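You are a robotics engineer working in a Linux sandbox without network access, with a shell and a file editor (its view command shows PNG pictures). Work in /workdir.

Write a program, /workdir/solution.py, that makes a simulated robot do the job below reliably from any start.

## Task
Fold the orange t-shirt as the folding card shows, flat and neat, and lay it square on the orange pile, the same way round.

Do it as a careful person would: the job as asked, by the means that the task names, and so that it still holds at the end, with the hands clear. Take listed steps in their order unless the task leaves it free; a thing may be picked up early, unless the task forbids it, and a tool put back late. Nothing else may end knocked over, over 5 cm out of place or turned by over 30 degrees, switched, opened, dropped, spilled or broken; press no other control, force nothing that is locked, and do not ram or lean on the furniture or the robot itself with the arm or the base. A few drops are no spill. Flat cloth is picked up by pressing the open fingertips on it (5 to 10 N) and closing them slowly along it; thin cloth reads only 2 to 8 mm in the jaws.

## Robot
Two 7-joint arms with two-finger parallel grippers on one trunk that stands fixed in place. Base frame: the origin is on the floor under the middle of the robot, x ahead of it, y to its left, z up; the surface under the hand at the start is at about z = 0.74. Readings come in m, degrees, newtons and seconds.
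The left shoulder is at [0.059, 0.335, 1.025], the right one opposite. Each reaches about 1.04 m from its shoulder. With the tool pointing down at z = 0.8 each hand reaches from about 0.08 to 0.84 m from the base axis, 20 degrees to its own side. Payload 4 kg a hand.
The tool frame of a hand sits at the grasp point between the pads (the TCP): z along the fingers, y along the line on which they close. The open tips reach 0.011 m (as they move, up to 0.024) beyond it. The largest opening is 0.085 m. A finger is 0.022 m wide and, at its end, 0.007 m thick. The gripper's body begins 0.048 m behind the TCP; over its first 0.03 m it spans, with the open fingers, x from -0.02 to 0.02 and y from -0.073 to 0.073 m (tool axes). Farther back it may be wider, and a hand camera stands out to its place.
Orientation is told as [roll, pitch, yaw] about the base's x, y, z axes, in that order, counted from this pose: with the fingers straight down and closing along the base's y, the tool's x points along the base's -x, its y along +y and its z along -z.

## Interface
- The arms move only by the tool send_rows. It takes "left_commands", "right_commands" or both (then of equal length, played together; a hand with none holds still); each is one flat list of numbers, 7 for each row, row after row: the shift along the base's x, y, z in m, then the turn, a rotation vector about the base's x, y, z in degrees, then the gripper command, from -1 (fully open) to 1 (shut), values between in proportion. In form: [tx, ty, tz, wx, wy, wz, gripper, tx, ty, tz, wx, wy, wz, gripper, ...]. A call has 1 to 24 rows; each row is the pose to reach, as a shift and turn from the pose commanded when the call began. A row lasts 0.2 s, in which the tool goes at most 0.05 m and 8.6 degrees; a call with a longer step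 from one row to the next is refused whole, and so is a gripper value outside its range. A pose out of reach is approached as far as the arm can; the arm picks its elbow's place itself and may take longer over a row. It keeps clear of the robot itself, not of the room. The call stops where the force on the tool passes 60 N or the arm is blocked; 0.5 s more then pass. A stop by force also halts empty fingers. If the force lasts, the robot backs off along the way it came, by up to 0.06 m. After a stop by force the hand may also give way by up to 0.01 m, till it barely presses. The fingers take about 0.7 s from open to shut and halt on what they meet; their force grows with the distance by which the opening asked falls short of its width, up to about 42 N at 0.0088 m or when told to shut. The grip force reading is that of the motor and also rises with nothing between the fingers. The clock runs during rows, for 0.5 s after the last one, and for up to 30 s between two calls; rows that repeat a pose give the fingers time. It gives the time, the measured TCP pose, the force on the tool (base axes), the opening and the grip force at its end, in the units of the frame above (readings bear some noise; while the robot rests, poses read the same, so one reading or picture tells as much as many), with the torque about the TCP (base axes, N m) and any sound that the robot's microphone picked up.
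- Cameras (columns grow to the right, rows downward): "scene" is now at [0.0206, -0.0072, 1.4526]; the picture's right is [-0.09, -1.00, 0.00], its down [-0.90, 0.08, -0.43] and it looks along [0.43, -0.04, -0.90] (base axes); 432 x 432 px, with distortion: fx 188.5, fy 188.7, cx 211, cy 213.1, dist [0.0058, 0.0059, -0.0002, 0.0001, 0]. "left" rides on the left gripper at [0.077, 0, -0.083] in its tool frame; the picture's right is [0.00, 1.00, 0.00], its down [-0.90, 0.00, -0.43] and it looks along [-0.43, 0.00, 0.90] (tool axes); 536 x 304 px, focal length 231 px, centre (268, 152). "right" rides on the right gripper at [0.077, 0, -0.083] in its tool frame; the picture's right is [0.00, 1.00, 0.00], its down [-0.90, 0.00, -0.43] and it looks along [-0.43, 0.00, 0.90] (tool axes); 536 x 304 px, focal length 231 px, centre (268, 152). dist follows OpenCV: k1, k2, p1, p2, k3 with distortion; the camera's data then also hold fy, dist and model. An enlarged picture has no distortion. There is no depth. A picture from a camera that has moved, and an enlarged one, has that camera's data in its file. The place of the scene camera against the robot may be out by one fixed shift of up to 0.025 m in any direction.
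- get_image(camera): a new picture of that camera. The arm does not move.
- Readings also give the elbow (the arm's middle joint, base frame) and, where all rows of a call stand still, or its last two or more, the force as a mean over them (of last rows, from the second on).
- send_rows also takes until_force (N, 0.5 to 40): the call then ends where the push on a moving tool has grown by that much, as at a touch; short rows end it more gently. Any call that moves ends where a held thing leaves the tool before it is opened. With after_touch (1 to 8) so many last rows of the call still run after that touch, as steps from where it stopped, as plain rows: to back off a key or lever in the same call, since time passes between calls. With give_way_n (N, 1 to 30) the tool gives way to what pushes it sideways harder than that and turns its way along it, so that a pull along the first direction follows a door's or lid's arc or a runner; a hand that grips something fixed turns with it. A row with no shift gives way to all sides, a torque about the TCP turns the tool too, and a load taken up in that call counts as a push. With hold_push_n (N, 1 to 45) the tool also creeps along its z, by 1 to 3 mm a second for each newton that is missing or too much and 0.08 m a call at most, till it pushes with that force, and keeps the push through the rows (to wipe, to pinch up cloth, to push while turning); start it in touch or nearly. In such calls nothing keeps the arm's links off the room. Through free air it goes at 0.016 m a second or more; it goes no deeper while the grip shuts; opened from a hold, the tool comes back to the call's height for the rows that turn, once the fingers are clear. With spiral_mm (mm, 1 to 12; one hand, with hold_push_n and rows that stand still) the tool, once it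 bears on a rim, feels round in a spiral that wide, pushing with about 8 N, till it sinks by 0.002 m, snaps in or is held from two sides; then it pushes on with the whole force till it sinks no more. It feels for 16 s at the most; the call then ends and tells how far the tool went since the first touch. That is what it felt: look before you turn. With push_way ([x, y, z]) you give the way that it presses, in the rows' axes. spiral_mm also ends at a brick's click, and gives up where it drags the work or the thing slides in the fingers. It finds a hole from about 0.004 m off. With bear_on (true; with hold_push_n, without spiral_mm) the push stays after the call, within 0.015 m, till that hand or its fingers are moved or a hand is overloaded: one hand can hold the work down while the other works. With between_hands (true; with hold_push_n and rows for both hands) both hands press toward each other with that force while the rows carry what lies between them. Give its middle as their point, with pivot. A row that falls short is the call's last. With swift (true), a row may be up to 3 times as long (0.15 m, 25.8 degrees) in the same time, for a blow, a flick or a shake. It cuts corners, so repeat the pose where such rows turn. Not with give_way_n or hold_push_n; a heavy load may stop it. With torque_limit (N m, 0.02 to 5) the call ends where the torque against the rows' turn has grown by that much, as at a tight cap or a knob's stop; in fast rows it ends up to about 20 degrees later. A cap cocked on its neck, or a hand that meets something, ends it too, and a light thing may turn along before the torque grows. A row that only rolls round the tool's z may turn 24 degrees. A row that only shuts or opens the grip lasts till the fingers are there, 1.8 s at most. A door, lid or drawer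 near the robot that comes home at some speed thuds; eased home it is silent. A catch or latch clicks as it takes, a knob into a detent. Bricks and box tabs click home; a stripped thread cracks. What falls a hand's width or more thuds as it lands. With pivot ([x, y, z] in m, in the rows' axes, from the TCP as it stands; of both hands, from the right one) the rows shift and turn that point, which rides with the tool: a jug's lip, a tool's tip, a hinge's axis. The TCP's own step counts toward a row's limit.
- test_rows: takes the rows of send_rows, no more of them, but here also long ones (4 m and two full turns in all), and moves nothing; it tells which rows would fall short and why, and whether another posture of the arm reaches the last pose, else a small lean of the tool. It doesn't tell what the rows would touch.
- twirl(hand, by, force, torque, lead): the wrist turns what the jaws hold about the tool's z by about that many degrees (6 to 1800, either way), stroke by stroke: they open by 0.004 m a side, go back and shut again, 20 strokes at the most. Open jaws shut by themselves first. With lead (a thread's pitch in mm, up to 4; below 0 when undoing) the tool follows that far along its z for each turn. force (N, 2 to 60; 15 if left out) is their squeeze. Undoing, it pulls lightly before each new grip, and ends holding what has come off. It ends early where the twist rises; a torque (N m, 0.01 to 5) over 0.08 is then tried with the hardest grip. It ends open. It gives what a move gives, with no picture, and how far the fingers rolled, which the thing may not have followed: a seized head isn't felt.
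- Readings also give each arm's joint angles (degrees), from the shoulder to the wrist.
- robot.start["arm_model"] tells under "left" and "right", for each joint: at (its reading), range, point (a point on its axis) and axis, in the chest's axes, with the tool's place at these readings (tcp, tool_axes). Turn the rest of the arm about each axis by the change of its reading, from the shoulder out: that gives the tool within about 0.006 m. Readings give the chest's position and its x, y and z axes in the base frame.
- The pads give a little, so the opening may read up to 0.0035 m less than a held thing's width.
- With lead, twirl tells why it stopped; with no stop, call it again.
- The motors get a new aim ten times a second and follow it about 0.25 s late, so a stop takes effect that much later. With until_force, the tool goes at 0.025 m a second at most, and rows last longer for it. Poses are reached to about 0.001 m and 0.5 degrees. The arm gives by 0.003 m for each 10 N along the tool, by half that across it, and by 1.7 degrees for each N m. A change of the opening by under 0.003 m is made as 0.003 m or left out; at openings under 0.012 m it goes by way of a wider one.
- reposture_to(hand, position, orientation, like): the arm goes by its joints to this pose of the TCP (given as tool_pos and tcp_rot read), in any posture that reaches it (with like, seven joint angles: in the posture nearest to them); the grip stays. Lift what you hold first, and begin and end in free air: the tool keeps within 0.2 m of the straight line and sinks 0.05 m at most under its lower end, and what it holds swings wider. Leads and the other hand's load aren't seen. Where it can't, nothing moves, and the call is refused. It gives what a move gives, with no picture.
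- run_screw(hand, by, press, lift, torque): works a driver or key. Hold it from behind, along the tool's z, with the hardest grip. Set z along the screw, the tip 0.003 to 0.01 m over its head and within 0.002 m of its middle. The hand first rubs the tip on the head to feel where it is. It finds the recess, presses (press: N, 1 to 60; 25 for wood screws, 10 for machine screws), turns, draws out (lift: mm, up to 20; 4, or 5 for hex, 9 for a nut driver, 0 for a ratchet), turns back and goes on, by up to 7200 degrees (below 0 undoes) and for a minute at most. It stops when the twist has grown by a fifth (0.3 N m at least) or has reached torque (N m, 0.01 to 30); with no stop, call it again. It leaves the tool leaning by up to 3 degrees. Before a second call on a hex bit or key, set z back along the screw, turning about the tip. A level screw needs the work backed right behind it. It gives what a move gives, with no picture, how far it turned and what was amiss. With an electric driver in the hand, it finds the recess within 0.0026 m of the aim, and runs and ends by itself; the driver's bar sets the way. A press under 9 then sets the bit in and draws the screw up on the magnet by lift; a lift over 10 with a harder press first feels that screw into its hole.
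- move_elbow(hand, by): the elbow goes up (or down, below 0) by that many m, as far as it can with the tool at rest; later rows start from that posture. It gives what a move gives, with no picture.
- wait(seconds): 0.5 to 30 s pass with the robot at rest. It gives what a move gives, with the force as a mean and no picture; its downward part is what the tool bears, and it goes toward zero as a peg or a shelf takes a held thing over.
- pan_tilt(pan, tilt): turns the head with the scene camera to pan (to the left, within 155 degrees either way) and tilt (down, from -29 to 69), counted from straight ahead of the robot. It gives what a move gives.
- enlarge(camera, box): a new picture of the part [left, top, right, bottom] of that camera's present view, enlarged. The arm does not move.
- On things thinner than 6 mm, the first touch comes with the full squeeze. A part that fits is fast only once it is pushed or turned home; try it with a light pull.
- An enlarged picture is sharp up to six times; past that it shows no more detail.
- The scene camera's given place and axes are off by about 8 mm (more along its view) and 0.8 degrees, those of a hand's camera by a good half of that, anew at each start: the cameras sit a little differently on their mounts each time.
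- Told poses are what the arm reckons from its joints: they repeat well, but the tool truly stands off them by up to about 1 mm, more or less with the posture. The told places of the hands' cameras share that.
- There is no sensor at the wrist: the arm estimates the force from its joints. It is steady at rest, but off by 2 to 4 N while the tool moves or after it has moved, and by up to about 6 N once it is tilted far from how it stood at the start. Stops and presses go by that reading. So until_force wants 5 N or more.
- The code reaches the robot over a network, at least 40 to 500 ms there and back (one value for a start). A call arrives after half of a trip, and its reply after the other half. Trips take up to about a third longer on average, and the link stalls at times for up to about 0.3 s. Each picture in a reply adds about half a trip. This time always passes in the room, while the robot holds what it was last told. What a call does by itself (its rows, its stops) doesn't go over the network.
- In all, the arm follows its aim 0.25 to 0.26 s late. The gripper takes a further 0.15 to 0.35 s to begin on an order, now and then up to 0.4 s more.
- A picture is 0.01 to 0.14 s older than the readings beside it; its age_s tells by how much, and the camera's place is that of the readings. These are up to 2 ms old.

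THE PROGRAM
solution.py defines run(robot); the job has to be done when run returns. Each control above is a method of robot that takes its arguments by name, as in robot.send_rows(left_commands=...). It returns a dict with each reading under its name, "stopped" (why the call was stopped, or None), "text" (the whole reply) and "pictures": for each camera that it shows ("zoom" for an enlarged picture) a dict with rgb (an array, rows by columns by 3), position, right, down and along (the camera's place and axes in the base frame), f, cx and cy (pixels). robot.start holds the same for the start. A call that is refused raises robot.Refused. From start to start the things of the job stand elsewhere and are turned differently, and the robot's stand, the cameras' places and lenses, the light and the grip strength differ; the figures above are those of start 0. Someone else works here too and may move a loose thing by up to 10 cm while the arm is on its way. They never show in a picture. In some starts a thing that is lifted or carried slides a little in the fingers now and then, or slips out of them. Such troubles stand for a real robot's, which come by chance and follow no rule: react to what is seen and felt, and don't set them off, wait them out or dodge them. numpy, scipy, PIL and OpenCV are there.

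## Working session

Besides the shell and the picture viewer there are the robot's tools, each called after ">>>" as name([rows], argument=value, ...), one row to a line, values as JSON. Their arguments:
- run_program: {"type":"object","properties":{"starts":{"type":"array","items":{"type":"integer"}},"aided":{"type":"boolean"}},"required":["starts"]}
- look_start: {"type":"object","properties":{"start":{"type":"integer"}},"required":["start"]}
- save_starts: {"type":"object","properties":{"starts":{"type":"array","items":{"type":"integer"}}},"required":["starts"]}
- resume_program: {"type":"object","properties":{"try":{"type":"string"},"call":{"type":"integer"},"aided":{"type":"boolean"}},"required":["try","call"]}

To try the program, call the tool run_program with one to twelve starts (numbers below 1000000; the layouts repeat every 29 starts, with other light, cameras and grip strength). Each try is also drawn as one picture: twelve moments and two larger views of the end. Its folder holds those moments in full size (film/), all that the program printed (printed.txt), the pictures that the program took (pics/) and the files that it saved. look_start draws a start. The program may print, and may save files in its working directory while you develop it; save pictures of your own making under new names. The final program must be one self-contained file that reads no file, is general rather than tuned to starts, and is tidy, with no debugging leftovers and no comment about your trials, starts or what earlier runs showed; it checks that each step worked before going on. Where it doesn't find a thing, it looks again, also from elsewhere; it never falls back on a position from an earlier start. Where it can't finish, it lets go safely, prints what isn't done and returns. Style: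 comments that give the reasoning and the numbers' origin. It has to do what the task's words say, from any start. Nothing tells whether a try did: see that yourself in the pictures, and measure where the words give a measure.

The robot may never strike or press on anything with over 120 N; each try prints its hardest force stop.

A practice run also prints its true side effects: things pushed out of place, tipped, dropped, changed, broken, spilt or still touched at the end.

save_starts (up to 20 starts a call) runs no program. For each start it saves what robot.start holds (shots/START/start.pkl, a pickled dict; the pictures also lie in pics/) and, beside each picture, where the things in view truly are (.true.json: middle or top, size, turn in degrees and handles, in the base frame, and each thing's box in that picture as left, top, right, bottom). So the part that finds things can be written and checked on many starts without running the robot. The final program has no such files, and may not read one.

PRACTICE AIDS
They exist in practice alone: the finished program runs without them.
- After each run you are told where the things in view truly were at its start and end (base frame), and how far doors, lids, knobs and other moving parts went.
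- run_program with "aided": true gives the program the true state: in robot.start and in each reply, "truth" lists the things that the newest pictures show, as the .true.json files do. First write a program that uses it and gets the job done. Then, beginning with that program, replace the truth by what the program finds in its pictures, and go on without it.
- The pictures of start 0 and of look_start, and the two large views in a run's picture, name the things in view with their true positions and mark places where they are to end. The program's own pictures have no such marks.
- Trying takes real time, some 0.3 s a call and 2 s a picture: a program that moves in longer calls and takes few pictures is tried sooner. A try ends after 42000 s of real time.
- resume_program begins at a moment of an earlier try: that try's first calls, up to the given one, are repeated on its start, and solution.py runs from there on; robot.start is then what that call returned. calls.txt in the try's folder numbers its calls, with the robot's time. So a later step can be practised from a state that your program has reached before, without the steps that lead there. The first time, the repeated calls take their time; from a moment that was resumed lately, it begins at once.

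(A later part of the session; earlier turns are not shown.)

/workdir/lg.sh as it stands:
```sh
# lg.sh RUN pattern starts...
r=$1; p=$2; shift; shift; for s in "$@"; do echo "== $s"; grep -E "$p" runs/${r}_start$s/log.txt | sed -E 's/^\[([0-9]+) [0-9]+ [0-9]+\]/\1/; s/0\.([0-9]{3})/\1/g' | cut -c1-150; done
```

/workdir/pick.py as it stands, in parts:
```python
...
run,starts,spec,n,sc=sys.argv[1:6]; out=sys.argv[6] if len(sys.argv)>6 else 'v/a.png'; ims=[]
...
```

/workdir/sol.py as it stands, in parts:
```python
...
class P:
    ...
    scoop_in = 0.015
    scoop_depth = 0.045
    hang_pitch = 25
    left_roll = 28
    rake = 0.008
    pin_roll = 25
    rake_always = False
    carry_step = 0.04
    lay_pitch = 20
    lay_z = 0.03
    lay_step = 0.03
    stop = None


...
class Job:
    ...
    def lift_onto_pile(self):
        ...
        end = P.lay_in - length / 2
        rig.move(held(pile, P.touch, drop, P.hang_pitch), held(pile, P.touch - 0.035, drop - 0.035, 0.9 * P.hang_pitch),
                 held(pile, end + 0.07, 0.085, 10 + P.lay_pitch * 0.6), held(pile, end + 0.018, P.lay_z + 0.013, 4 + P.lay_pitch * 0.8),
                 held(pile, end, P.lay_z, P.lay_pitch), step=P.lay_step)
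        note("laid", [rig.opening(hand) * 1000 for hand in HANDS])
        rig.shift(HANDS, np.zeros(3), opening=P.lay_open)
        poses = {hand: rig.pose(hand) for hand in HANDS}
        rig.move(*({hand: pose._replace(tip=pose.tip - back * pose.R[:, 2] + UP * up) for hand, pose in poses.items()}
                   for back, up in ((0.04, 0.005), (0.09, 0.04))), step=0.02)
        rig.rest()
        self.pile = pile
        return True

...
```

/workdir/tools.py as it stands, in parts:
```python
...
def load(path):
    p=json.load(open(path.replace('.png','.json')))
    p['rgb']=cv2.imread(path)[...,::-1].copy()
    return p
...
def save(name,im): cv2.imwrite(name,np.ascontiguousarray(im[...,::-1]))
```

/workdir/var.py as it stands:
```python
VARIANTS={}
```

```bash
cd /workdir && sed -i 's/lay_pitch = 20$/lay_pitch = 12/; s/for back, up in ((0.04, 0.005), (0.09, 0.04))), step=0.02)/for back, up in ((0.045, 0.003), (0.06, 0.05))), step=0.02)/' sol.py && cat sol.py dev.py var.py > solution.py && python3 fake.py 0 4 28 6 10 26 16 13 | grep -v "lies on its" | cut -c1-260; python3 - <<'E'
import json
for n in range(29):
    T=json.load(open(f'/workdir/shots/{n}/pics/000_scene.true.json'))['things']; t=max([t for t in T if t['name'].startswith('folded')],key=lambda t:t['centre'][2]); s=[t for t in T if t['name']=='orange t-shirt'][0]
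    print(n,t['centre'][:2],round((t['yaw']+270)%360-180),s['centre'][:2],end=' | ' if n%2==0 else '\n')
E
```

```text
0 miny -0.389 gap 0.116 j7 152 t 121 pinches 5 cam 0.152 (4, 3) 
4 miny -0.388 gap 0.116 j7 164 t 131 pinches 5 cam 0.152 (4, 3) 
28 miny -0.389 gap 0.116 j7 158 t 125 pinches 5 cam 0.152 (4, 3) 
6 miny -0.388 gap 0.116 j7 168 t 132 pinches 5 cam 0.152 (4, 3) 
10 miny -0.391 gap 0.116 j7 159 t 121 pinches 5 cam 0.152 (4, 3)  r@5:0.003 q[ 45  58 -29  35  28  50  44]
26 miny -0.389 gap 0.116 j7 160 t 121 pinches 5 cam 0.152 (4, 3)  r@5:0.002 q[ 45  63 -28  30  29  43  55]
16 miny -0.389 gap 0.116 j7 154 t 126 pinches 5 cam 0.152 (4, 3) 
13 miny -0.389 gap 0.116 j7 147 t 126 pinches 5 cam 0.134 (4, 3) 
0 [0.463, 0.46] -31 [0.521, 0.037] | 1 [0.509, 0.36] 0 [0.46, -0.145]
2 [0.49, 0.355] -24 [0.463, -0.078] | 3 [0.368, 0.358] -8 [0.45, -0.003]
4 [0.377, 0.449] -18 [0.46, 0.085] | 5 [0.432, 0.456] -10 [0.476, -0.013]
6 [0.386, 0.521] -2 [0.439, 0.002] | 7 [0.53, 0.421] 2 [0.514, -0.027]
8 [0.495, 0.34] 9 [0.523, -0.084] | 9 [0.459, 0.366] 9 [0.519, -0.02]
10 [0.469, 0.413] 9 [0.477, -0.113] | 11 [0.368, 0.364] -5 [0.466, -0.029]
12 [0.521, 0.421] -10 [0.472, 0.021] | 13 [0.553, 0.465] 22 [0.548, 0.078]
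14 [0.483, 0.375] -13 [0.509, -0.082] | 15 [0.448, 0.452] -25 [0.525, -0.03]
16 [0.529, 0.531] 15 [0.507, 0.052] | 17 [0.576, 0.392] -6 [0.497, -0.038]
18 [0.461, 0.437] 11 [0.479, -0.015] | 19 [0.499, 0.422] -26 [0.511, 0.037]
20 [0.354, 0.429] -9 [0.451, 0.002] | 21 [0.494, 0.409] -7 [0.513, 0.041]
22 [0.451, 0.25] 2 [0.544, -0.091] | 23 [0.35, 0.382] -4 [0.465, -0.031]
24 [0.48, 0.423] -13 [0.531, -0.052] | 25 [0.403, 0.428] 2 [0.511, 0.02]
26 [0.508, 0.43] 15 [0.472, -0.085] | 27 [0.52, 0.449] 1 [0.514, -0.027]
28 [0.446, 0.49] -23 [0.503, 0.036] | 
```

```bash
cd /workdir && echo "VARIANTS={5:dict(flip_lat=0.2,stretch=0.004,roll_when=(0.5,0.9)),12:dict(flip_lat=0.198,stretch=0.004,roll_when=(0.5,0.9),rake=0.006)}" > var.py && cat sol.py dev.py var.py > solution.py && cp sol.py sol_017.py
```

```text
(no output)
```

>>> run_program(starts=[87,89,91,92,97,99,100,103,104,107,113,115], aided=true)

```text
start 87: the program ran to its end; ended at 179 s after 91 calls; force stops 0; side effects: none; picture: runs/017_start87/film.png
truly, at the start (base frame, m): orange t-shirt middle [0.521, 0.037, 0.742], its own corners (two of the hem, then the upper outer ends) [[0.282, 0.193, 0.742], [0.298, -0.14, 0.742], [0.648, -0.209, 0.743], [0.623, 0.294, 0.742]], the middle of its top edge [0.724, 0.047, 0.742], 100% lying open; folded orange t-shirt middle [0.463, 0.46, 0.771], turned -121.0 degrees; folded orange t-shirt middle [0.471, 0.463, 0.75], turned -123.0 degrees
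truly, at the end (base frame, m): orange t-shirt middle [0.451, 0.469, 0.794], its own corners (two of the hem, then the upper outer ends) [[0.552, 0.466, 0.788], [0.497, 0.39, 0.788], [0.507, 0.481, 0.79], [0.448, 0.433, 0.803]], the middle of its top edge [0.552, 0.411, 0.783], 28% lying open; folded orange t-shirt middle [0.463, 0.46, 0.771], turned -121.0 degrees; folded orange t-shirt middle [0.471, 0.463, 0.75], turned -123.0 degrees; folding card middle [0.845, 0.199, 0.873], turned -87.0 degrees
The shirt is folded and lies on its pile.

start 89: the program ran to its end; ended at 219 s after 103 calls; force stops 0; side effects: none; picture: runs/017_start89/film.png
truly, at the start (base frame, m): orange t-shirt middle [0.463, -0.078, 0.742], its own corners (two of the hem, then the upper outer ends) [[0.223, 0.077, 0.742], [0.24, -0.256, 0.742], [0.591, -0.324, 0.743], [0.565, 0.18, 0.743]], the middle of its top edge [0.666, -0.067, 0.742], 100% lying open; folded orange t-shirt middle [0.49, 0.355, 0.771], turned -114.0 degrees; folding card middle [0.786, 0.147, 0.873], turned -88.0 degrees; folded orange t-shirt middle [0.499, 0.36, 0.75], turned -116.0 degrees
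truly, at the end (base frame, m): orange t-shirt middle [0.477, 0.365, 0.795], its own corners (two of the hem, then the upper outer ends) [[0.576, 0.352, 0.79], [0.542, 0.297, 0.79], [0.507, 0.372, 0.796], [0.477, 0.329, 0.794]], the middle of its top edge [0.581, 0.336, 0.784], 26% lying open; folded orange t-shirt middle [0.49, 0.355, 0.771], turned -114.0 degrees; folded orange t-shirt middle [0.499, 0.36, 0.75], turned -116.0 degrees; folding card middle [0.786, 0.147, 0.873], turned -88.0 degrees
The shirt is folded and lies on its pile.

start 91: the program ran to its end; ended at 206 s after 96 calls; force stops 0; side effects: none; picture: runs/017_start91/film.png
truly, at the start (base frame, m): orange t-shirt middle [0.46, 0.085, 0.742], its own corners (two of the hem, then the upper outer ends) [[0.219, 0.237, 0.742], [0.239, -0.095, 0.742], [0.59, -0.16, 0.743], [0.559, 0.343, 0.743]], the middle of its top edge [0.663, 0.097, 0.742], 100% lying open; folding card middle [0.783, 0.234, 0.873], turned -92.0 degrees; folded orange t-shirt middle [0.377, 0.449, 0.771], turned -108.0 degrees; folded orange t-shirt middle [0.386, 0.45, 0.75], turned -110.0 degrees
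truly, at the end (base frame, m): orange t-shirt middle [0.367, 0.455, 0.796], its own corners (two of the hem, then the upper outer ends) [[0.459, 0.451, 0.789], [0.441, 0.392, 0.79], [0.407, 0.483, 0.791], [0.411, 0.438, 0.795]], the middle of its top edge [0.471, 0.417, 0.783], 26% lying open; folded orange t-shirt middle [0.377, 0.449, 0.771], turned -108.0 degrees; folded orange t-shirt middle [0.386, 0.45, 0.75], turned -110.0 degrees; folding card middle [0.783, 0.234, 0.873], turned -92.0 degrees
The shirt is folded and lies on its pile.

start 92: the program ran to its end; ended at 215 s after 103 calls; force stops 0; side effects: none; picture: runs/017_start92/film.png
truly, at the start (base frame, m): orange t-shirt middle [0.476, -0.012, 0.742], its own corners (two of the hem, then the upper outer ends) [[0.235, 0.14, 0.742], [0.255, -0.192, 0.742], [0.605, -0.258, 0.743], [0.576, 0.246, 0.743]], the middle of its top edge [0.679, -0.001, 0.742], 100% lying open; folded orange t-shirt middle [0.432, 0.456, 0.771], turned -100.0 degrees; folded orange t-shirt middle [0.442, 0.454, 0.75], turned -103.0 degrees; folding card middle [0.811, 0.218, 0.873], turned -90.0 degrees
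truly, at the end (base frame, m): orange t-shirt middle [0.41, 0.466, 0.794], its own corners (two of the hem, then the upper outer ends) [[0.517, 0.488, 0.787], [0.504, 0.425, 0.789], [0.444, 0.517, 0.79], [0.426, 0.439, 0.797]], the middle of its top edge [0.521, 0.463, 0.784], 26% lying open; folded orange t-shirt middle [0.429, 0.458, 0.771], turned -100.0 degrees; folded orange t-shirt middle [0.438, 0.455, 0.75], turned -102.0 degrees; folding card middle [0.811, 0.218, 0.873], turned -90.0 degrees
The shirt is folded and lies on its pile.

start 97: the program ran to its end; ended at 179 s after 94 calls; force stops 0; side effects: none; picture: runs/017_start97/film.png
truly, at the start (base frame, m): orange t-shirt middle [0.477, -0.113, 0.742], its own corners (two of the hem, then the upper outer ends) [[0.232, 0.032, 0.742], [0.261, -0.3, 0.742], [0.614, -0.354, 0.743], [0.568, 0.148, 0.743]], the middle of its top edge [0.679, -0.095, 0.742], 100% lying open; folded orange t-shirt middle [0.469, 0.413, 0.771], turned -81.0 degrees; folding card middle [0.783, 0.125, 0.873], turned -91.0 degrees; folded orange t-shirt middle [0.48, 0.425, 0.75], turned -83.0 degrees
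truly, at the end (base frame, m): orange t-shirt middle [0.456, 0.417, 0.794], its own corners (two of the hem, then the upper outer ends) [[0.538, 0.457, 0.793], [0.547, 0.386, 0.786], [0.516, 0.436, 0.791], [0.499, 0.384, 0.794]], the middle of its top edge [0.554, 0.472, 0.783], 27% lying open; folded orange t-shirt middle [0.469, 0.413, 0.771], turned -81.0 degrees; folded orange t-shirt middle [0.48, 0.425, 0.75], turned -83.0 degrees; folding card middle [0.794, 0.127, 0.873], turned -89.0 degrees
The shirt is folded and lies on its pile.

start 99: the program ran to its end; ended at 199 s after 101 calls; force stops 0; side effects: none; picture: runs/017_start99/film.png
truly, at the start (base frame, m): orange t-shirt middle [0.472, 0.021, 0.742], its own corners (two of the hem, then the upper outer ends) [[0.227, 0.166, 0.742], [0.256, -0.165, 0.742], [0.608, -0.221, 0.743], [0.564, 0.282, 0.743]], the middle of its top edge [0.674, 0.038, 0.742], 100% lying open; folding card middle [0.789, 0.285, 0.873], turned -94.0 degrees; folded orange t-shirt middle [0.521, 0.421, 0.771], turned -100.0 degrees; folded orange t-shirt middle [0.531, 0.419, 0.75], turned -103.0 degrees
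truly, at the end (base frame, m): orange t-shirt middle [0.508, 0.43, 0.795], its own corners (two of the hem, then the upper outer ends) [[0.609, 0.446, 0.788], [0.593, 0.38, 0.789], [0.55, 0.478, 0.79], [0.535, 0.403, 0.793]], the middle of its top edge [0.621, 0.417, 0.783], 27% lying open; folded orange t-shirt middle [0.521, 0.421, 0.771], turned -100.0 degrees; folded orange t-shirt middle [0.531, 0.419, 0.75], turned -103.0 degrees; folding card middle [0.795, 0.286, 0.873], turned -92.0 degrees
The shirt is folded and lies on its pile.

start 100: the program ran to its end; ended at 211 s after 93 calls; force stops 0; side effects: none; picture: runs/017_start100/film.png
truly, at the start (base frame, m): orange t-shirt middle [0.548, 0.077, 0.742], its own corners (two of the hem, then the upper outer ends) [[0.306, 0.229, 0.742], [0.328, -0.104, 0.742], [0.679, -0.167, 0.743], [0.646, 0.337, 0.743]], the middle of its top edge [0.751, 0.09, 0.742], 100% lying open; folded orange t-shirt middle [0.553, 0.465, 0.771], turned -68.0 degrees; folded orange t-shirt middle [0.561, 0.472, 0.75], turned -71.0 degrees; folding card middle [0.908, 0.231, 0.873], turned -89.0 degrees
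truly, at the end (base frame, m): orange t-shirt middle [0.534, 0.462, 0.795], its own corners (two of the hem, then the upper outer ends) [[0.612, 0.538, 0.788], [0.65, 0.449, 0.787], [0.544, 0.491, 0.789], [0.594, 0.426, 0.795]], the middle of its top edge [0.636, 0.506, 0.783], 27% lying open; folded orange t-shirt middle [0.553, 0.465, 0.771], turned -68.0 degrees; folded orange t-shirt middle [0.561, 0.472, 0.75], turned -71.0 degrees; folding card middle [0.908, 0.231, 0.873], turned -89.0 degrees
The shirt is folded and lies on its pile.

start 103: the program ran to its end; ended at 186 s after 95 calls; force stops 0; side effects: none; picture: runs/017_start103/film.png
truly, at the start (base frame, m): orange t-shirt middle [0.507, 0.052, 0.742], its own corners (two of the hem, then the upper outer ends) [[0.27, 0.211, 0.742], [0.281, -0.121, 0.742], [0.63, -0.196, 0.743], [0.614, 0.308, 0.743]], the middle of its top edge [0.71, 0.059, 0.742], 100% lying open; folding card middle [0.845, 0.225, 0.873], turned -92.0 degrees; folded orange t-shirt middle [0.529, 0.531, 0.771], turned -75.0 degrees; folded orange t-shirt middle [0.538, 0.543, 0.75], turned -77.0 degrees
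truly, at the end (base frame, m): orange t-shirt middle [0.517, 0.529, 0.794], its own corners (two of the hem, then the upper outer ends) [[0.603, 0.588, 0.79], [0.624, 0.529, 0.786], [0.536, 0.59, 0.794], [0.539, 0.526, 0.796]], the middle of its top edge [0.623, 0.56, 0.785], 26% lying open; folded orange t-shirt middle [0.529, 0.531, 0.771], turned -75.0 degrees; folded orange t-shirt middle [0.538, 0.543, 0.75], turned -77.0 degrees; folding card middle [0.845, 0.225, 0.873], turned -92.0 degrees
The shirt is folded and lies on its pile.

start 104: the program ran to its end; ended at 75 s after 37 calls; force stops 0; side effects: none; picture: runs/017_start104/film.png
truly, at the start (base frame, m): orange t-shirt middle [0.497, -0.038, 0.742], its own corners (two of the hem, then the upper outer ends) [[0.258, 0.116, 0.742], [0.274, -0.216, 0.742], [0.624, -0.285, 0.743], [0.599, 0.219, 0.743]], the middle of its top edge [0.7, -0.029, 0.742], 100% lying open; folded orange t-shirt middle [0.576, 0.392, 0.771], turned -96.0 degrees; folded orange t-shirt middle [0.586, 0.389, 0.75], turned -99.0 degrees; folding card middle [0.854, 0.214, 0.873], turned -88.0 degrees
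truly, at the end (base frame, m): orange t-shirt middle [0.465, 0.011, 0.756], its own corners (two of the hem, then the upper outer ends) [[0.633, 0.046, 0.748], [0.581, 0.016, 0.751], [0.417, -0.124, 0.748], [0.35, 0.109, 0.752]], the middle of its top edge [0.489, 0.049, 0.791], 37% lying open; folded orange t-shirt middle [0.576, 0.392, 0.771], turned -96.0 degrees; folded orange t-shirt middle [0.586, 0.389, 0.75], turned -99.0 degrees; folding card middle [0.854, 0.214, 0.873], turned -88.0 degrees
Not done: turn the shirt face down, fold sides and sleeves in, fold the hem to the collar, turn it over onto the pile (the shirt does not lie spread out).

start 107: the program ran to its end; ended at 231 s after 103 calls; force stops 0; side effects: none; picture: runs/017_start107/film.png
truly, at the start (base frame, m): orange t-shirt middle [0.451, 0.001, 0.742], its own corners (two of the hem, then the upper outer ends) [[0.208, 0.15, 0.742], [0.233, -0.182, 0.742], [0.584, -0.242, 0.743], [0.547, 0.262, 0.743]], the middle of its top edge [0.653, 0.017, 0.742], 100% lying open; folding card middle [0.796, 0.186, 0.873], turned -91.0 degrees; folded orange t-shirt middle [0.354, 0.429, 0.771], turned -99.0 degrees; folded orange t-shirt middle [0.364, 0.426, 0.75], turned -102.0 degrees
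truly, at the end (base frame, m): orange t-shirt middle [0.336, 0.437, 0.795], its own corners (two of the hem, then the upper outer ends) [[0.428, 0.454, 0.786], [0.417, 0.397, 0.788], [0.376, 0.475, 0.791], [0.366, 0.404, 0.794]], the middle of its top edge [0.453, 0.421, 0.783], 27% lying open; folded orange t-shirt middle [0.354, 0.429, 0.771], turned -99.0 degrees; folded orange t-shirt middle [0.364, 0.426, 0.75], turned -102.0 degrees; folding card middle [0.796, 0.186, 0.873], turned -91.0 degrees
The shirt is folded and lies on its pile.

start 113: the program ran to its end; ended at 185 s after 93 calls; force stops 0; side effects: none; picture: runs/017_start113/film.png
truly, at the start (base frame, m): orange t-shirt middle [0.472, -0.085, 0.742], its own corners (two of the hem, then the upper outer ends) [[0.229, 0.064, 0.742], [0.253, -0.268, 0.742], [0.604, -0.329, 0.743], [0.568, 0.175, 0.742]], the middle of its top edge [0.674, -0.071, 0.742], 100% lying open; folding card middle [0.791, 0.133, 0.873], turned -92.0 degrees; folded orange t-shirt middle [0.508, 0.43, 0.771], turned -75.0 degrees; folded orange t-shirt middle [0.518, 0.442, 0.75], turned -77.0 degrees
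truly, at the end (base frame, m): orange t-shirt middle [0.486, 0.426, 0.795], its own corners (two of the hem, then the upper outer ends) [[0.577, 0.483, 0.786], [0.589, 0.415, 0.787], [0.493, 0.472, 0.79], [0.537, 0.377, 0.795]], the middle of its top edge [0.589, 0.45, 0.783], 25% lying open; folded orange t-shirt middle [0.508, 0.43, 0.771], turned -75.0 degrees; folded orange t-shirt middle [0.518, 0.442, 0.75], turned -77.0 degrees; folding card middle [0.791, 0.133, 0.873], turned -92.0 degrees
The shirt is folded and lies on its pile.

start 115: the program ran to its end; ended at 181 s after 93 calls; force stops 0; side effects: none; picture: runs/017_start115/film.png
truly, at the start (base frame, m): orange t-shirt middle [0.503, 0.036, 0.742], its own corners (two of the hem, then the upper outer ends) [[0.27, 0.201, 0.742], [0.273, -0.132, 0.742], [0.619, -0.215, 0.743], [0.615, 0.289, 0.743]], the middle of its top edge [0.706, 0.038, 0.742], 100% lying open; folded orange t-shirt middle [0.446, 0.49, 0.771], turned -113.0 degrees; folded orange t-shirt middle [0.455, 0.494, 0.75], turned -115.0 degrees; folding card middle [0.833, 0.234, 0.873], turned -90.0 degrees
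truly, at the end (base frame, m): orange t-shirt middle [0.442, 0.496, 0.796], its own corners (two of the hem, then the upper outer ends) [[0.533, 0.502, 0.787], [0.502, 0.439, 0.793], [0.479, 0.521, 0.793], [0.478, 0.438, 0.802]], the middle of its top edge [0.55, 0.453, 0.783], 27% lying open; folded orange t-shirt middle [0.446, 0.49, 0.771], turned -113.0 degrees; folded orange t-shirt middle [0.455, 0.494, 0.75], turned -115.0 degrees; folding card middle [0.833, 0.234, 0.873], turned -90.0 degrees
The shirt is folded and lies on its pile.
```

```bash
cd /workdir; bash lg.sh 017 'flipped|raked|packet|slid|hang|laid|result|done|TROUBLE|LOST|MOVED' 87 89 91 92 97 99 100 103 104 107 113 115
```

```text
== 87
27 flipped 728 007 182.6 fit 8.1 22.9 32.4 missing 019 body -161 160 top 762
69 packet 175 219 107 103 183.9 top 779
72 slid 4.7 -700 1.9 1.6 300 3.2
78 hang 24.8
81 laid 7.6 7.2
89 result -119 -095 113 095 print -035 002 -1.5
89 done 817 neck 102 004 001 corners -115 -083 088 -092 096 093 -105 092
== 89
27 flipped 654 -056 182.4 fit 6.1 32.6 60.1 missing 060 body -161 165 top 773
32 raked
36 flipped 656 -056 183.3 fit 4.1 12.1 29.3 missing 005 body -164 162 top 764
80 packet 175 223 108 111 186.1 top 782
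83 slid 1.9 000 2.2 2.2 2.5 1.6
89 hang 25.2
92 laid 7.5 7.2
101 result -118 -090 108 099 print -045 011 620
101 done 817 neck 091 020 002 corners -117 -075 091 -081 090 091 -108 091
== 91
27 flipped 661 -005 178.5 fit 6.3 13.6 37.4 missing 015 body -164 159 top 765
73 packet 170 222 106 105 179.3 top 784
76 slid 900 -900 1.7 5.9 -1.8 2.1
82 hang 24.9
85 laid 7.1 7.1
94 result -115 -092 113 092 print -036 004 -615
94 done 818 neck 099 -001 001 corners -108 -079 083 -087 105 078 -105 081
== 92
27 flipped 673 -001 180.6 fit 5.3 67.6 87.1 missing 087 body -162 164 top 785
32 raked
35 flipped 674 -004 179.9 fit 4.3 9.7 20.4 missing 015 body -161 164 top 762
80 packet 176 224 107 108 182.0 top 776
83 slid 1.5 200 100 800 1.5 -1.8
89 hang 25.4
92 laid 7.9 7.7
101 result -125 -089 106 107 print -056 004 4.7
101 done 818 neck 086 022 002 corners -115 -082 092 -067 067 106 -120 083
== 97
27 flipped 682 004 181.5 fit 6.6 15.1 35.6 missing 017 body -159 165 top 762
71 packet 167 225 105 110 183.9 top 781
74 slid 500 000 1.8 3.2 -500 3.0
80 hang 29.7
83 laid 7.8 6.3
92 result -119 -094 115 110 print -038 019 4.0
92 done 819 neck 093 045 001 corners -110 078 -108 -074 101 -061 080 110
== 99
27 flipped 672 008 180.3 fit 6.4 55.8 77.9 missing 078 body -161 163 top 793
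32 raked
34 flipped 679 013 183.1 fit 5.5 14.9 21.4 missing 012 body -161 163 top 759
78 packet 175 221 106 104 182.3 top 778
81 slid 3.4 -900 4.8 500 2.3 2.1
87 hang 29.9
90 laid 7.6 6.8
99 result -116 -087 111 099 print -041 007 1.8
99 done 818 neck 099 013 001 corners -110 -077 095 -077 090 095 -111 086
== 100
27 flipped 752 -008 179.7 fit 4.8 12.0 23.8 missing 015 body -164 160 top 763
71 packet 175 224 108 111 182.1 top 781
74 slid 2.6 000 4.9 100 -600 -1.7
80 hang 60.1
83 laid 7.2 6.8
91 result -121 -092 106 097 print -050 007 -066
91 done 814 neck 092 007 001 corners -114 088 -115 -076 088 -081 087 084
== 103
28 flipped 705 -003 178.9 fit 5.0 13.1 35.6 missing 011 body -162 163 top 765
72 packet 169 223 107 107 179.9 top 777
75 slid 5.0 1.5 2.2 1.7 -1.4 5.4
81 hang 70.4
84 laid 7.6 7.2
93 result -112 -092 112 093 print -041 001 616
93 done 817 neck 098 004 003 corners -105 082 -107 -082 095 -086 086 092
== 104
27 flipped 689 -012 181.1 fit 5.8 32.6 61.8 missing 062 body -161 164 top 775
32 raked
35 flipped 635 026 173.8 fit 114.9 160.3 211.3 missing 143 body -055 144 top 804
35 TROUBLE the shirt does not lie spread out
== 107
35 flipped 660 002 181.5 fit 5.0 10.7 25.6 missing 014 body -161 164 top 762
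80 packet 171 224 108 108 183.0 top 778
83 slid -1.3 2.4 2.6 2.1 -1.7 2.4
89 hang 25.2
92 laid 7.9 7.2
101 result -125 -087 112 100 print -043 008 1.4
101 done 820 neck 099 008 001 corners -123 -072 088 -080 097 088 -110 089
== 113
27 flipped 672 -002 182.4 fit 5.6 16.0 33.0 missing 012 body -165 153 top 761
71 packet 168 224 104 106 179.6 top 781
74 slid 2.2 2.0 2.1 -300 700 2.0
80 hang 40.2
83 laid 7.6 7.6
91 result -121 -090 105 094 print -050 008 -498
91 done 818 neck 083 -002 001 corners -111 089 -111 -082 080 -081 083 086
== 115
27 flipped 709 001 180.0 fit 4.9 14.2 27.8 missing 017 body -159 165 top 763
70 packet 174 223 105 106 182.0 top 776
73 slid 2.7 -500 3.0 2.7 1.7 2.5
79 hang 45.1
82 laid 7.3 7.7
91 result -110 -090 116 100 print -027 007 2.3
91 done 819 neck 110 007 001 corners -099 -086 109 -073 096 098 -106 085
```

```bash
cd /workdir && python3 fin.py 017 87,89,91,92,97,99,100,103,107,113,115 4 -2
```

```text
(no output)
```

View /workdir/v/a.png

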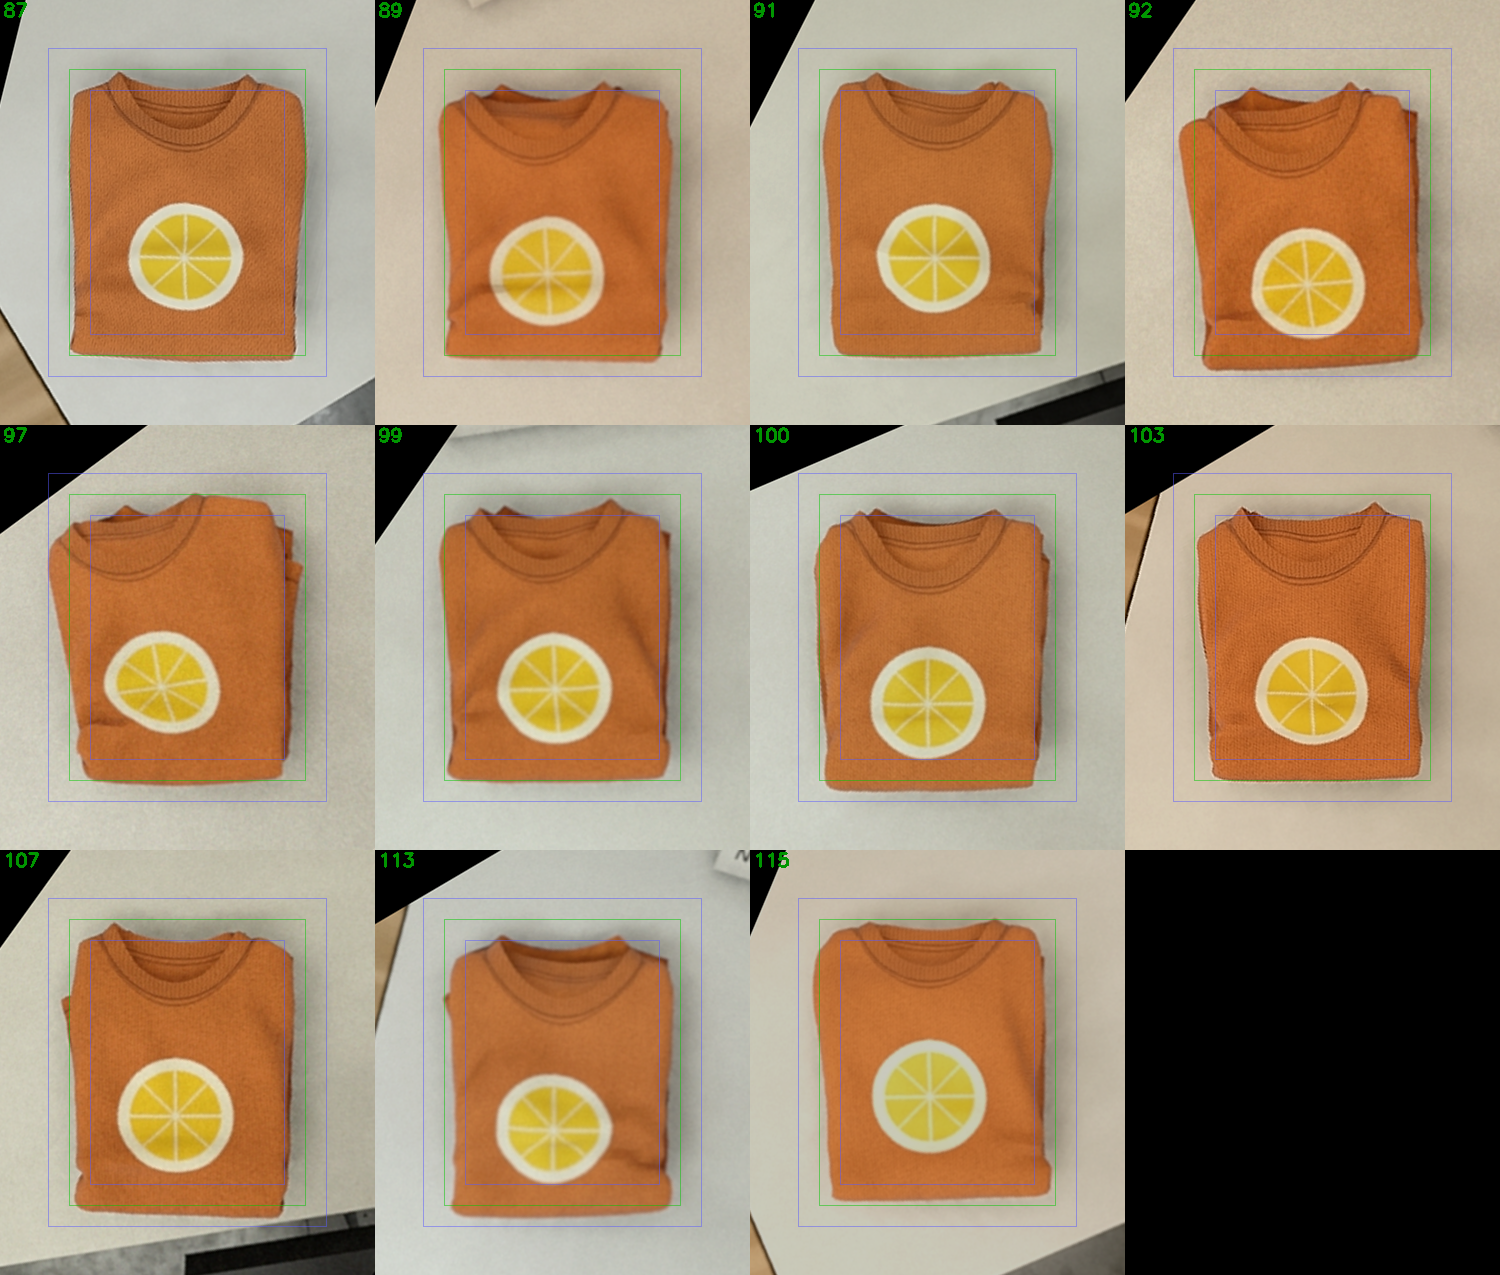

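```bash
cd /workdir && python3 pick.py 017 97,92,89,87 flipped:-1:zoom:-1,strip:-1:zoom:-1,packet:0:zoom:-1,hang:0:zoom:0 4 0.8; bash lg.sh 017 'side|pinch|strip|half|hem ' 97 92 89 87
```

```text
== 97
17 pinch 1.5 1.5
28 side 679 003 180.8 at 021 -160 338 -218 hem -164 160 top -182 174 collar -012 lines 077 069
32 pinch 3.3 3.3
41 side 684 017 181.9 at 022 167 335 242 hem -075 166 top -065 191 collar 012 lines 083 095
45 pinch 3.3 4.8
52 strip 162 166 167 165 159 217 217 226 -002 -001 184.5 collar -008 top 773
56 pinch 4.8 3.3
58 half -010 002
59 hem 3.0 3.0
75 pinch 8.1 6.7
== 92
17 pinch 2.0 4.0
36 side 674 -003 180.0 at 016 -157 328 -237 hem -163 159 top -196 185 collar -004 lines 077 077
40 pinch 4.8 3.5
50 side 679 005 180.2 at 022 165 330 251 hem -077 166 top -085 200 collar 006 lines 081 082
54 pinch 2.4 4.4
61 strip 162 169 174 174 174 222 223 228 -001 000 181.2 collar 001 top 768
65 pinch 3.5 6.8
67 half -012 002
68 hem 3.3 3.3
84 pinch 8.8 7.9
== 89
18 pinch 4.5 2.4
37 side 656 -055 183.5 at 019 -163 332 -237 hem -163 163 top -191 188 collar -000 lines 079 081
41 pinch 5.1 2.7
50 side 661 -050 181.8 at 022 167 332 238 hem -081 167 top -071 195 collar 010 lines 077 091
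54 pinch 3.9 2.4
61 strip 167 173 173 175 172 226 221 224 -000 -000 185.8 collar -010 top 775
65 pinch 3.9 8.1
67 half -011 003
68 hem 3.6 3.3
84 pinch 8.4 7.5
== 87
17 pinch 1.6 2.8
28 side 729 010 183.3 at 031 -151 323 -245 hem -162 154 top -196 185 collar 012 lines 075 093
32 pinch 2.8 3.2
39 side 732 019 179.9 at 040 167 337 243 hem -077 166 top -076 205 collar 004 lines 081 085
43 pinch 3.2 4.4
50 strip 168 167 173 173 167 214 215 217 001 -002 182.9 collar -005 top 771
54 pinch 4.8 4.8
56 half -010 002
57 hem 4.4 2.4
73 pinch 8.0 7.6
```

View /workdir/v/a.png

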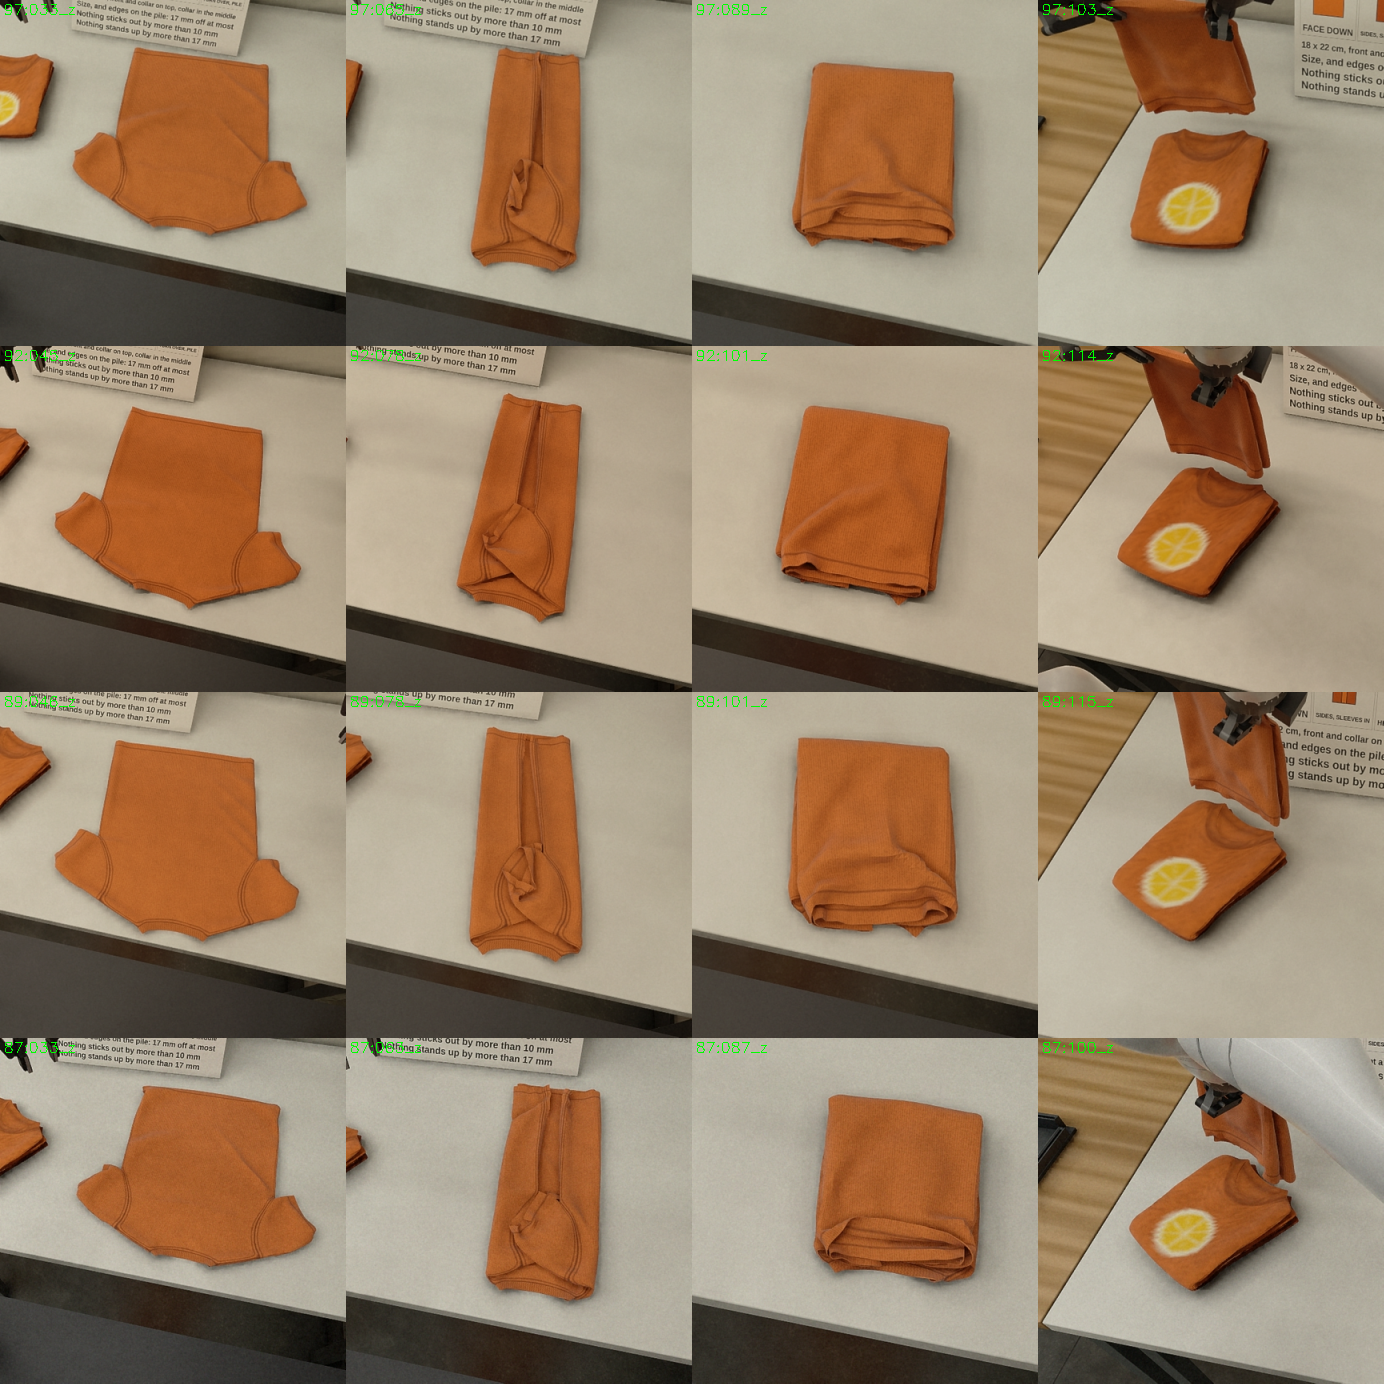

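```bash
cd /workdir && ls runs/017_start97/pics | tail -22 | tr '\n' ' '; python3 pick.py 017 97,92,87 pinch:-1:right:0,hang:0:right:0,laid:0:right:0 3 0.85; python3 pick.py 017 104,89 flipped:0:zoom:-1,flipped:1:zoom:-1 4 0.8 v/b.png; cat runs/017_start104/calls.txt | tail -12; ls runs/017_start104/film
```

```text
088_zoom.json 088_zoom.png 089_zoom.json 089_zoom.png 091_zoom.json 091_zoom.png 096_right.json 096_right.png 099_zoom.json 099_zoom.png 102_right.json 102_right.png 103_zoom.json 103_zoom.png 105_right.json 105_right.png 113_left.json 113_left.png 114_zoom.json 114_zoom.png 116_zoom.json 116_zoom.png 26 56.8 s reposture_to
27 57.0 s enlarge
28 59.9 s send_rows
29 62.4 s send_rows
30 63.7 s send_rows
31 64.9 s send_rows
32 67.6 s send_rows
33 71.8 s send_rows
34 73.2 s reposture_to
35 73.5 s enlarge
36 74.7 s send_rows
37 74.9 s enlarge
00_0s.png
01_3s.png
02_15s.png
03_26s.png
04_32s.png
05_37s.png
06_47s.png
07_53s.png
08_60s.png
09_65s.png
10_72s.png
11_75s.png
```

View /workdir/v/a.png

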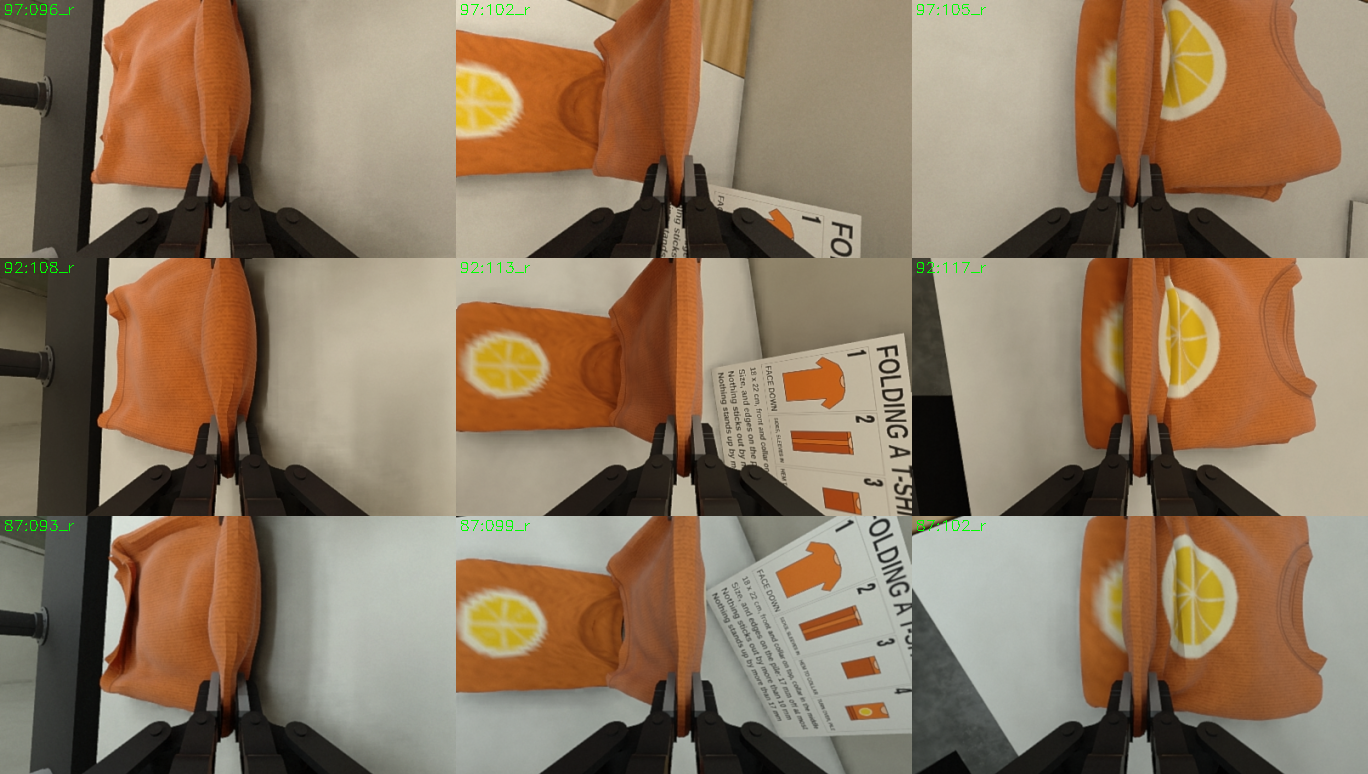

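View /workdir/v/b.png

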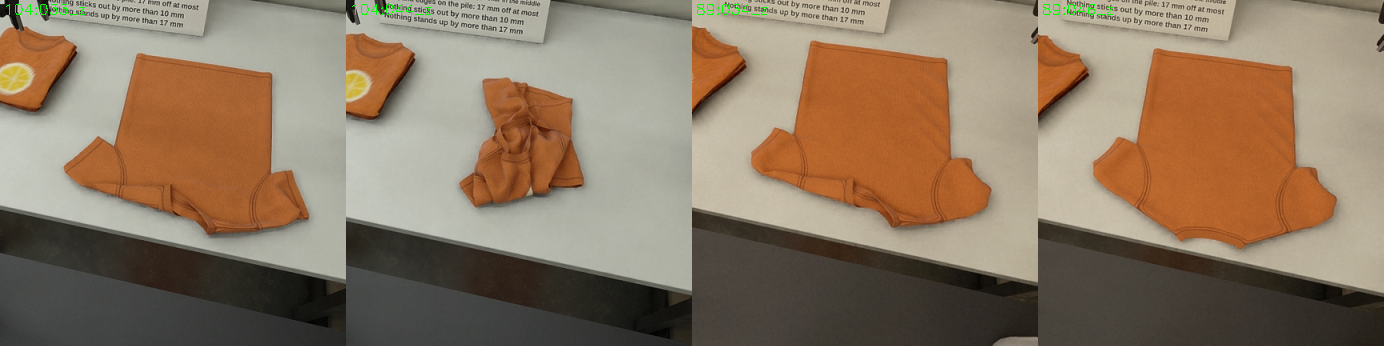

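```bash
cd /workdir && python3 - <<'E'
from tools import *
ims=[cv2.imread(f'runs/017_start104/film/{n}.png')[...,::-1] for n in ('09_65s','10_72s')]
print(ims[0].shape)
save('v/a.png',np.hstack([cv2.resize(i[60:330,100:400],None,fx=2,fy=2,interpolation=cv2.INTER_CUBIC) for i in ims]))
E
```

```text
(400, 640, 3)
```

View /workdir/v/a.png

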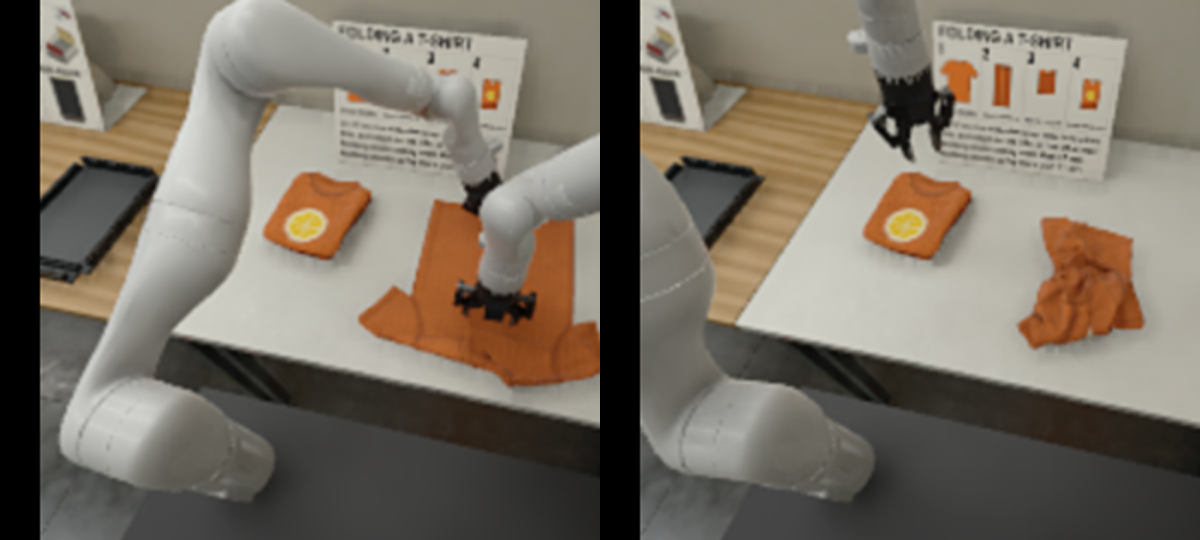

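```bash
cd /workdir && python3 - <<'E'
import subprocess,cv2,numpy as np
subprocess.run('python3 pick.py 017 89,104,92,99,87,91,97,100,103,107,113,115 up:0:zoom:0 12 1.0',shell=True)
im=cv2.imread('v/a.png'); print(im.shape); w=im.shape[1]//12
t=[im[:300,i*w:(i+1)*w] for i in range(12)]
cv2.imwrite('v/a.png',np.vstack([np.hstack(t[i:i+4]) for i in (0,4,8)]))
E
for s in 89 104 92 99 87 91 97 100 103 107 113 115; do echo $s $(grep -E "shirt|pinch|up |down" runs/017_start$s/log.txt | head -4 | cut -d']' -f2 | cut -d'|' -f1); done
```

```text
(432, 5184, 3)
89 shirt 0.230 -0.092 3.7 pinch 4.5 2.4 up 2.7 2.4 down 2.7 2.1
104 shirt 0.265 -0.053 3.5 pinch 2.3 2.3 up 1.9 2.3 down 1.9 2.3
92 shirt 0.246 -0.027 3.9 pinch 2.0 4.0 up 2.0 2.4 down 2.0 2.4
99 shirt 0.243 -0.001 5.4 pinch 2.0 2.0 up 2.0 2.0 down 2.0 2.0
87 shirt 0.291 0.026 3.0 pinch 1.6 2.8 up 1.6 2.0 down 1.6 2.0
91 shirt 0.229 0.066 4.4 pinch 1.9 1.9 up 1.9 1.9 down 1.9 1.5
97 shirt 0.249 -0.136 5.5 pinch 1.5 1.5 up 1.5 1.5 down 1.5 1.5
100 shirt 0.317 0.059 4.4 pinch 1.5 3.2 up 1.5 2.1 down 1.5 2.1
103 shirt 0.275 0.046 2.1 pinch 2.7 3.4 up 1.5 3.4 down 1.5 3.4
107 shirt 0.221 -0.018 5.0 pinch 1.4 2.9 shirt 0.228 -0.017 5.0 pinch 2.5 4.3
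113 shirt 0.241 -0.103 4.3 pinch 4.0 2.1 up 3.6 1.7 down 3.6 1.7
115 shirt 0.272 0.033 0.777 pinch 2.1 2.4 up 1.8 2.4 down 1.8 2.4
```

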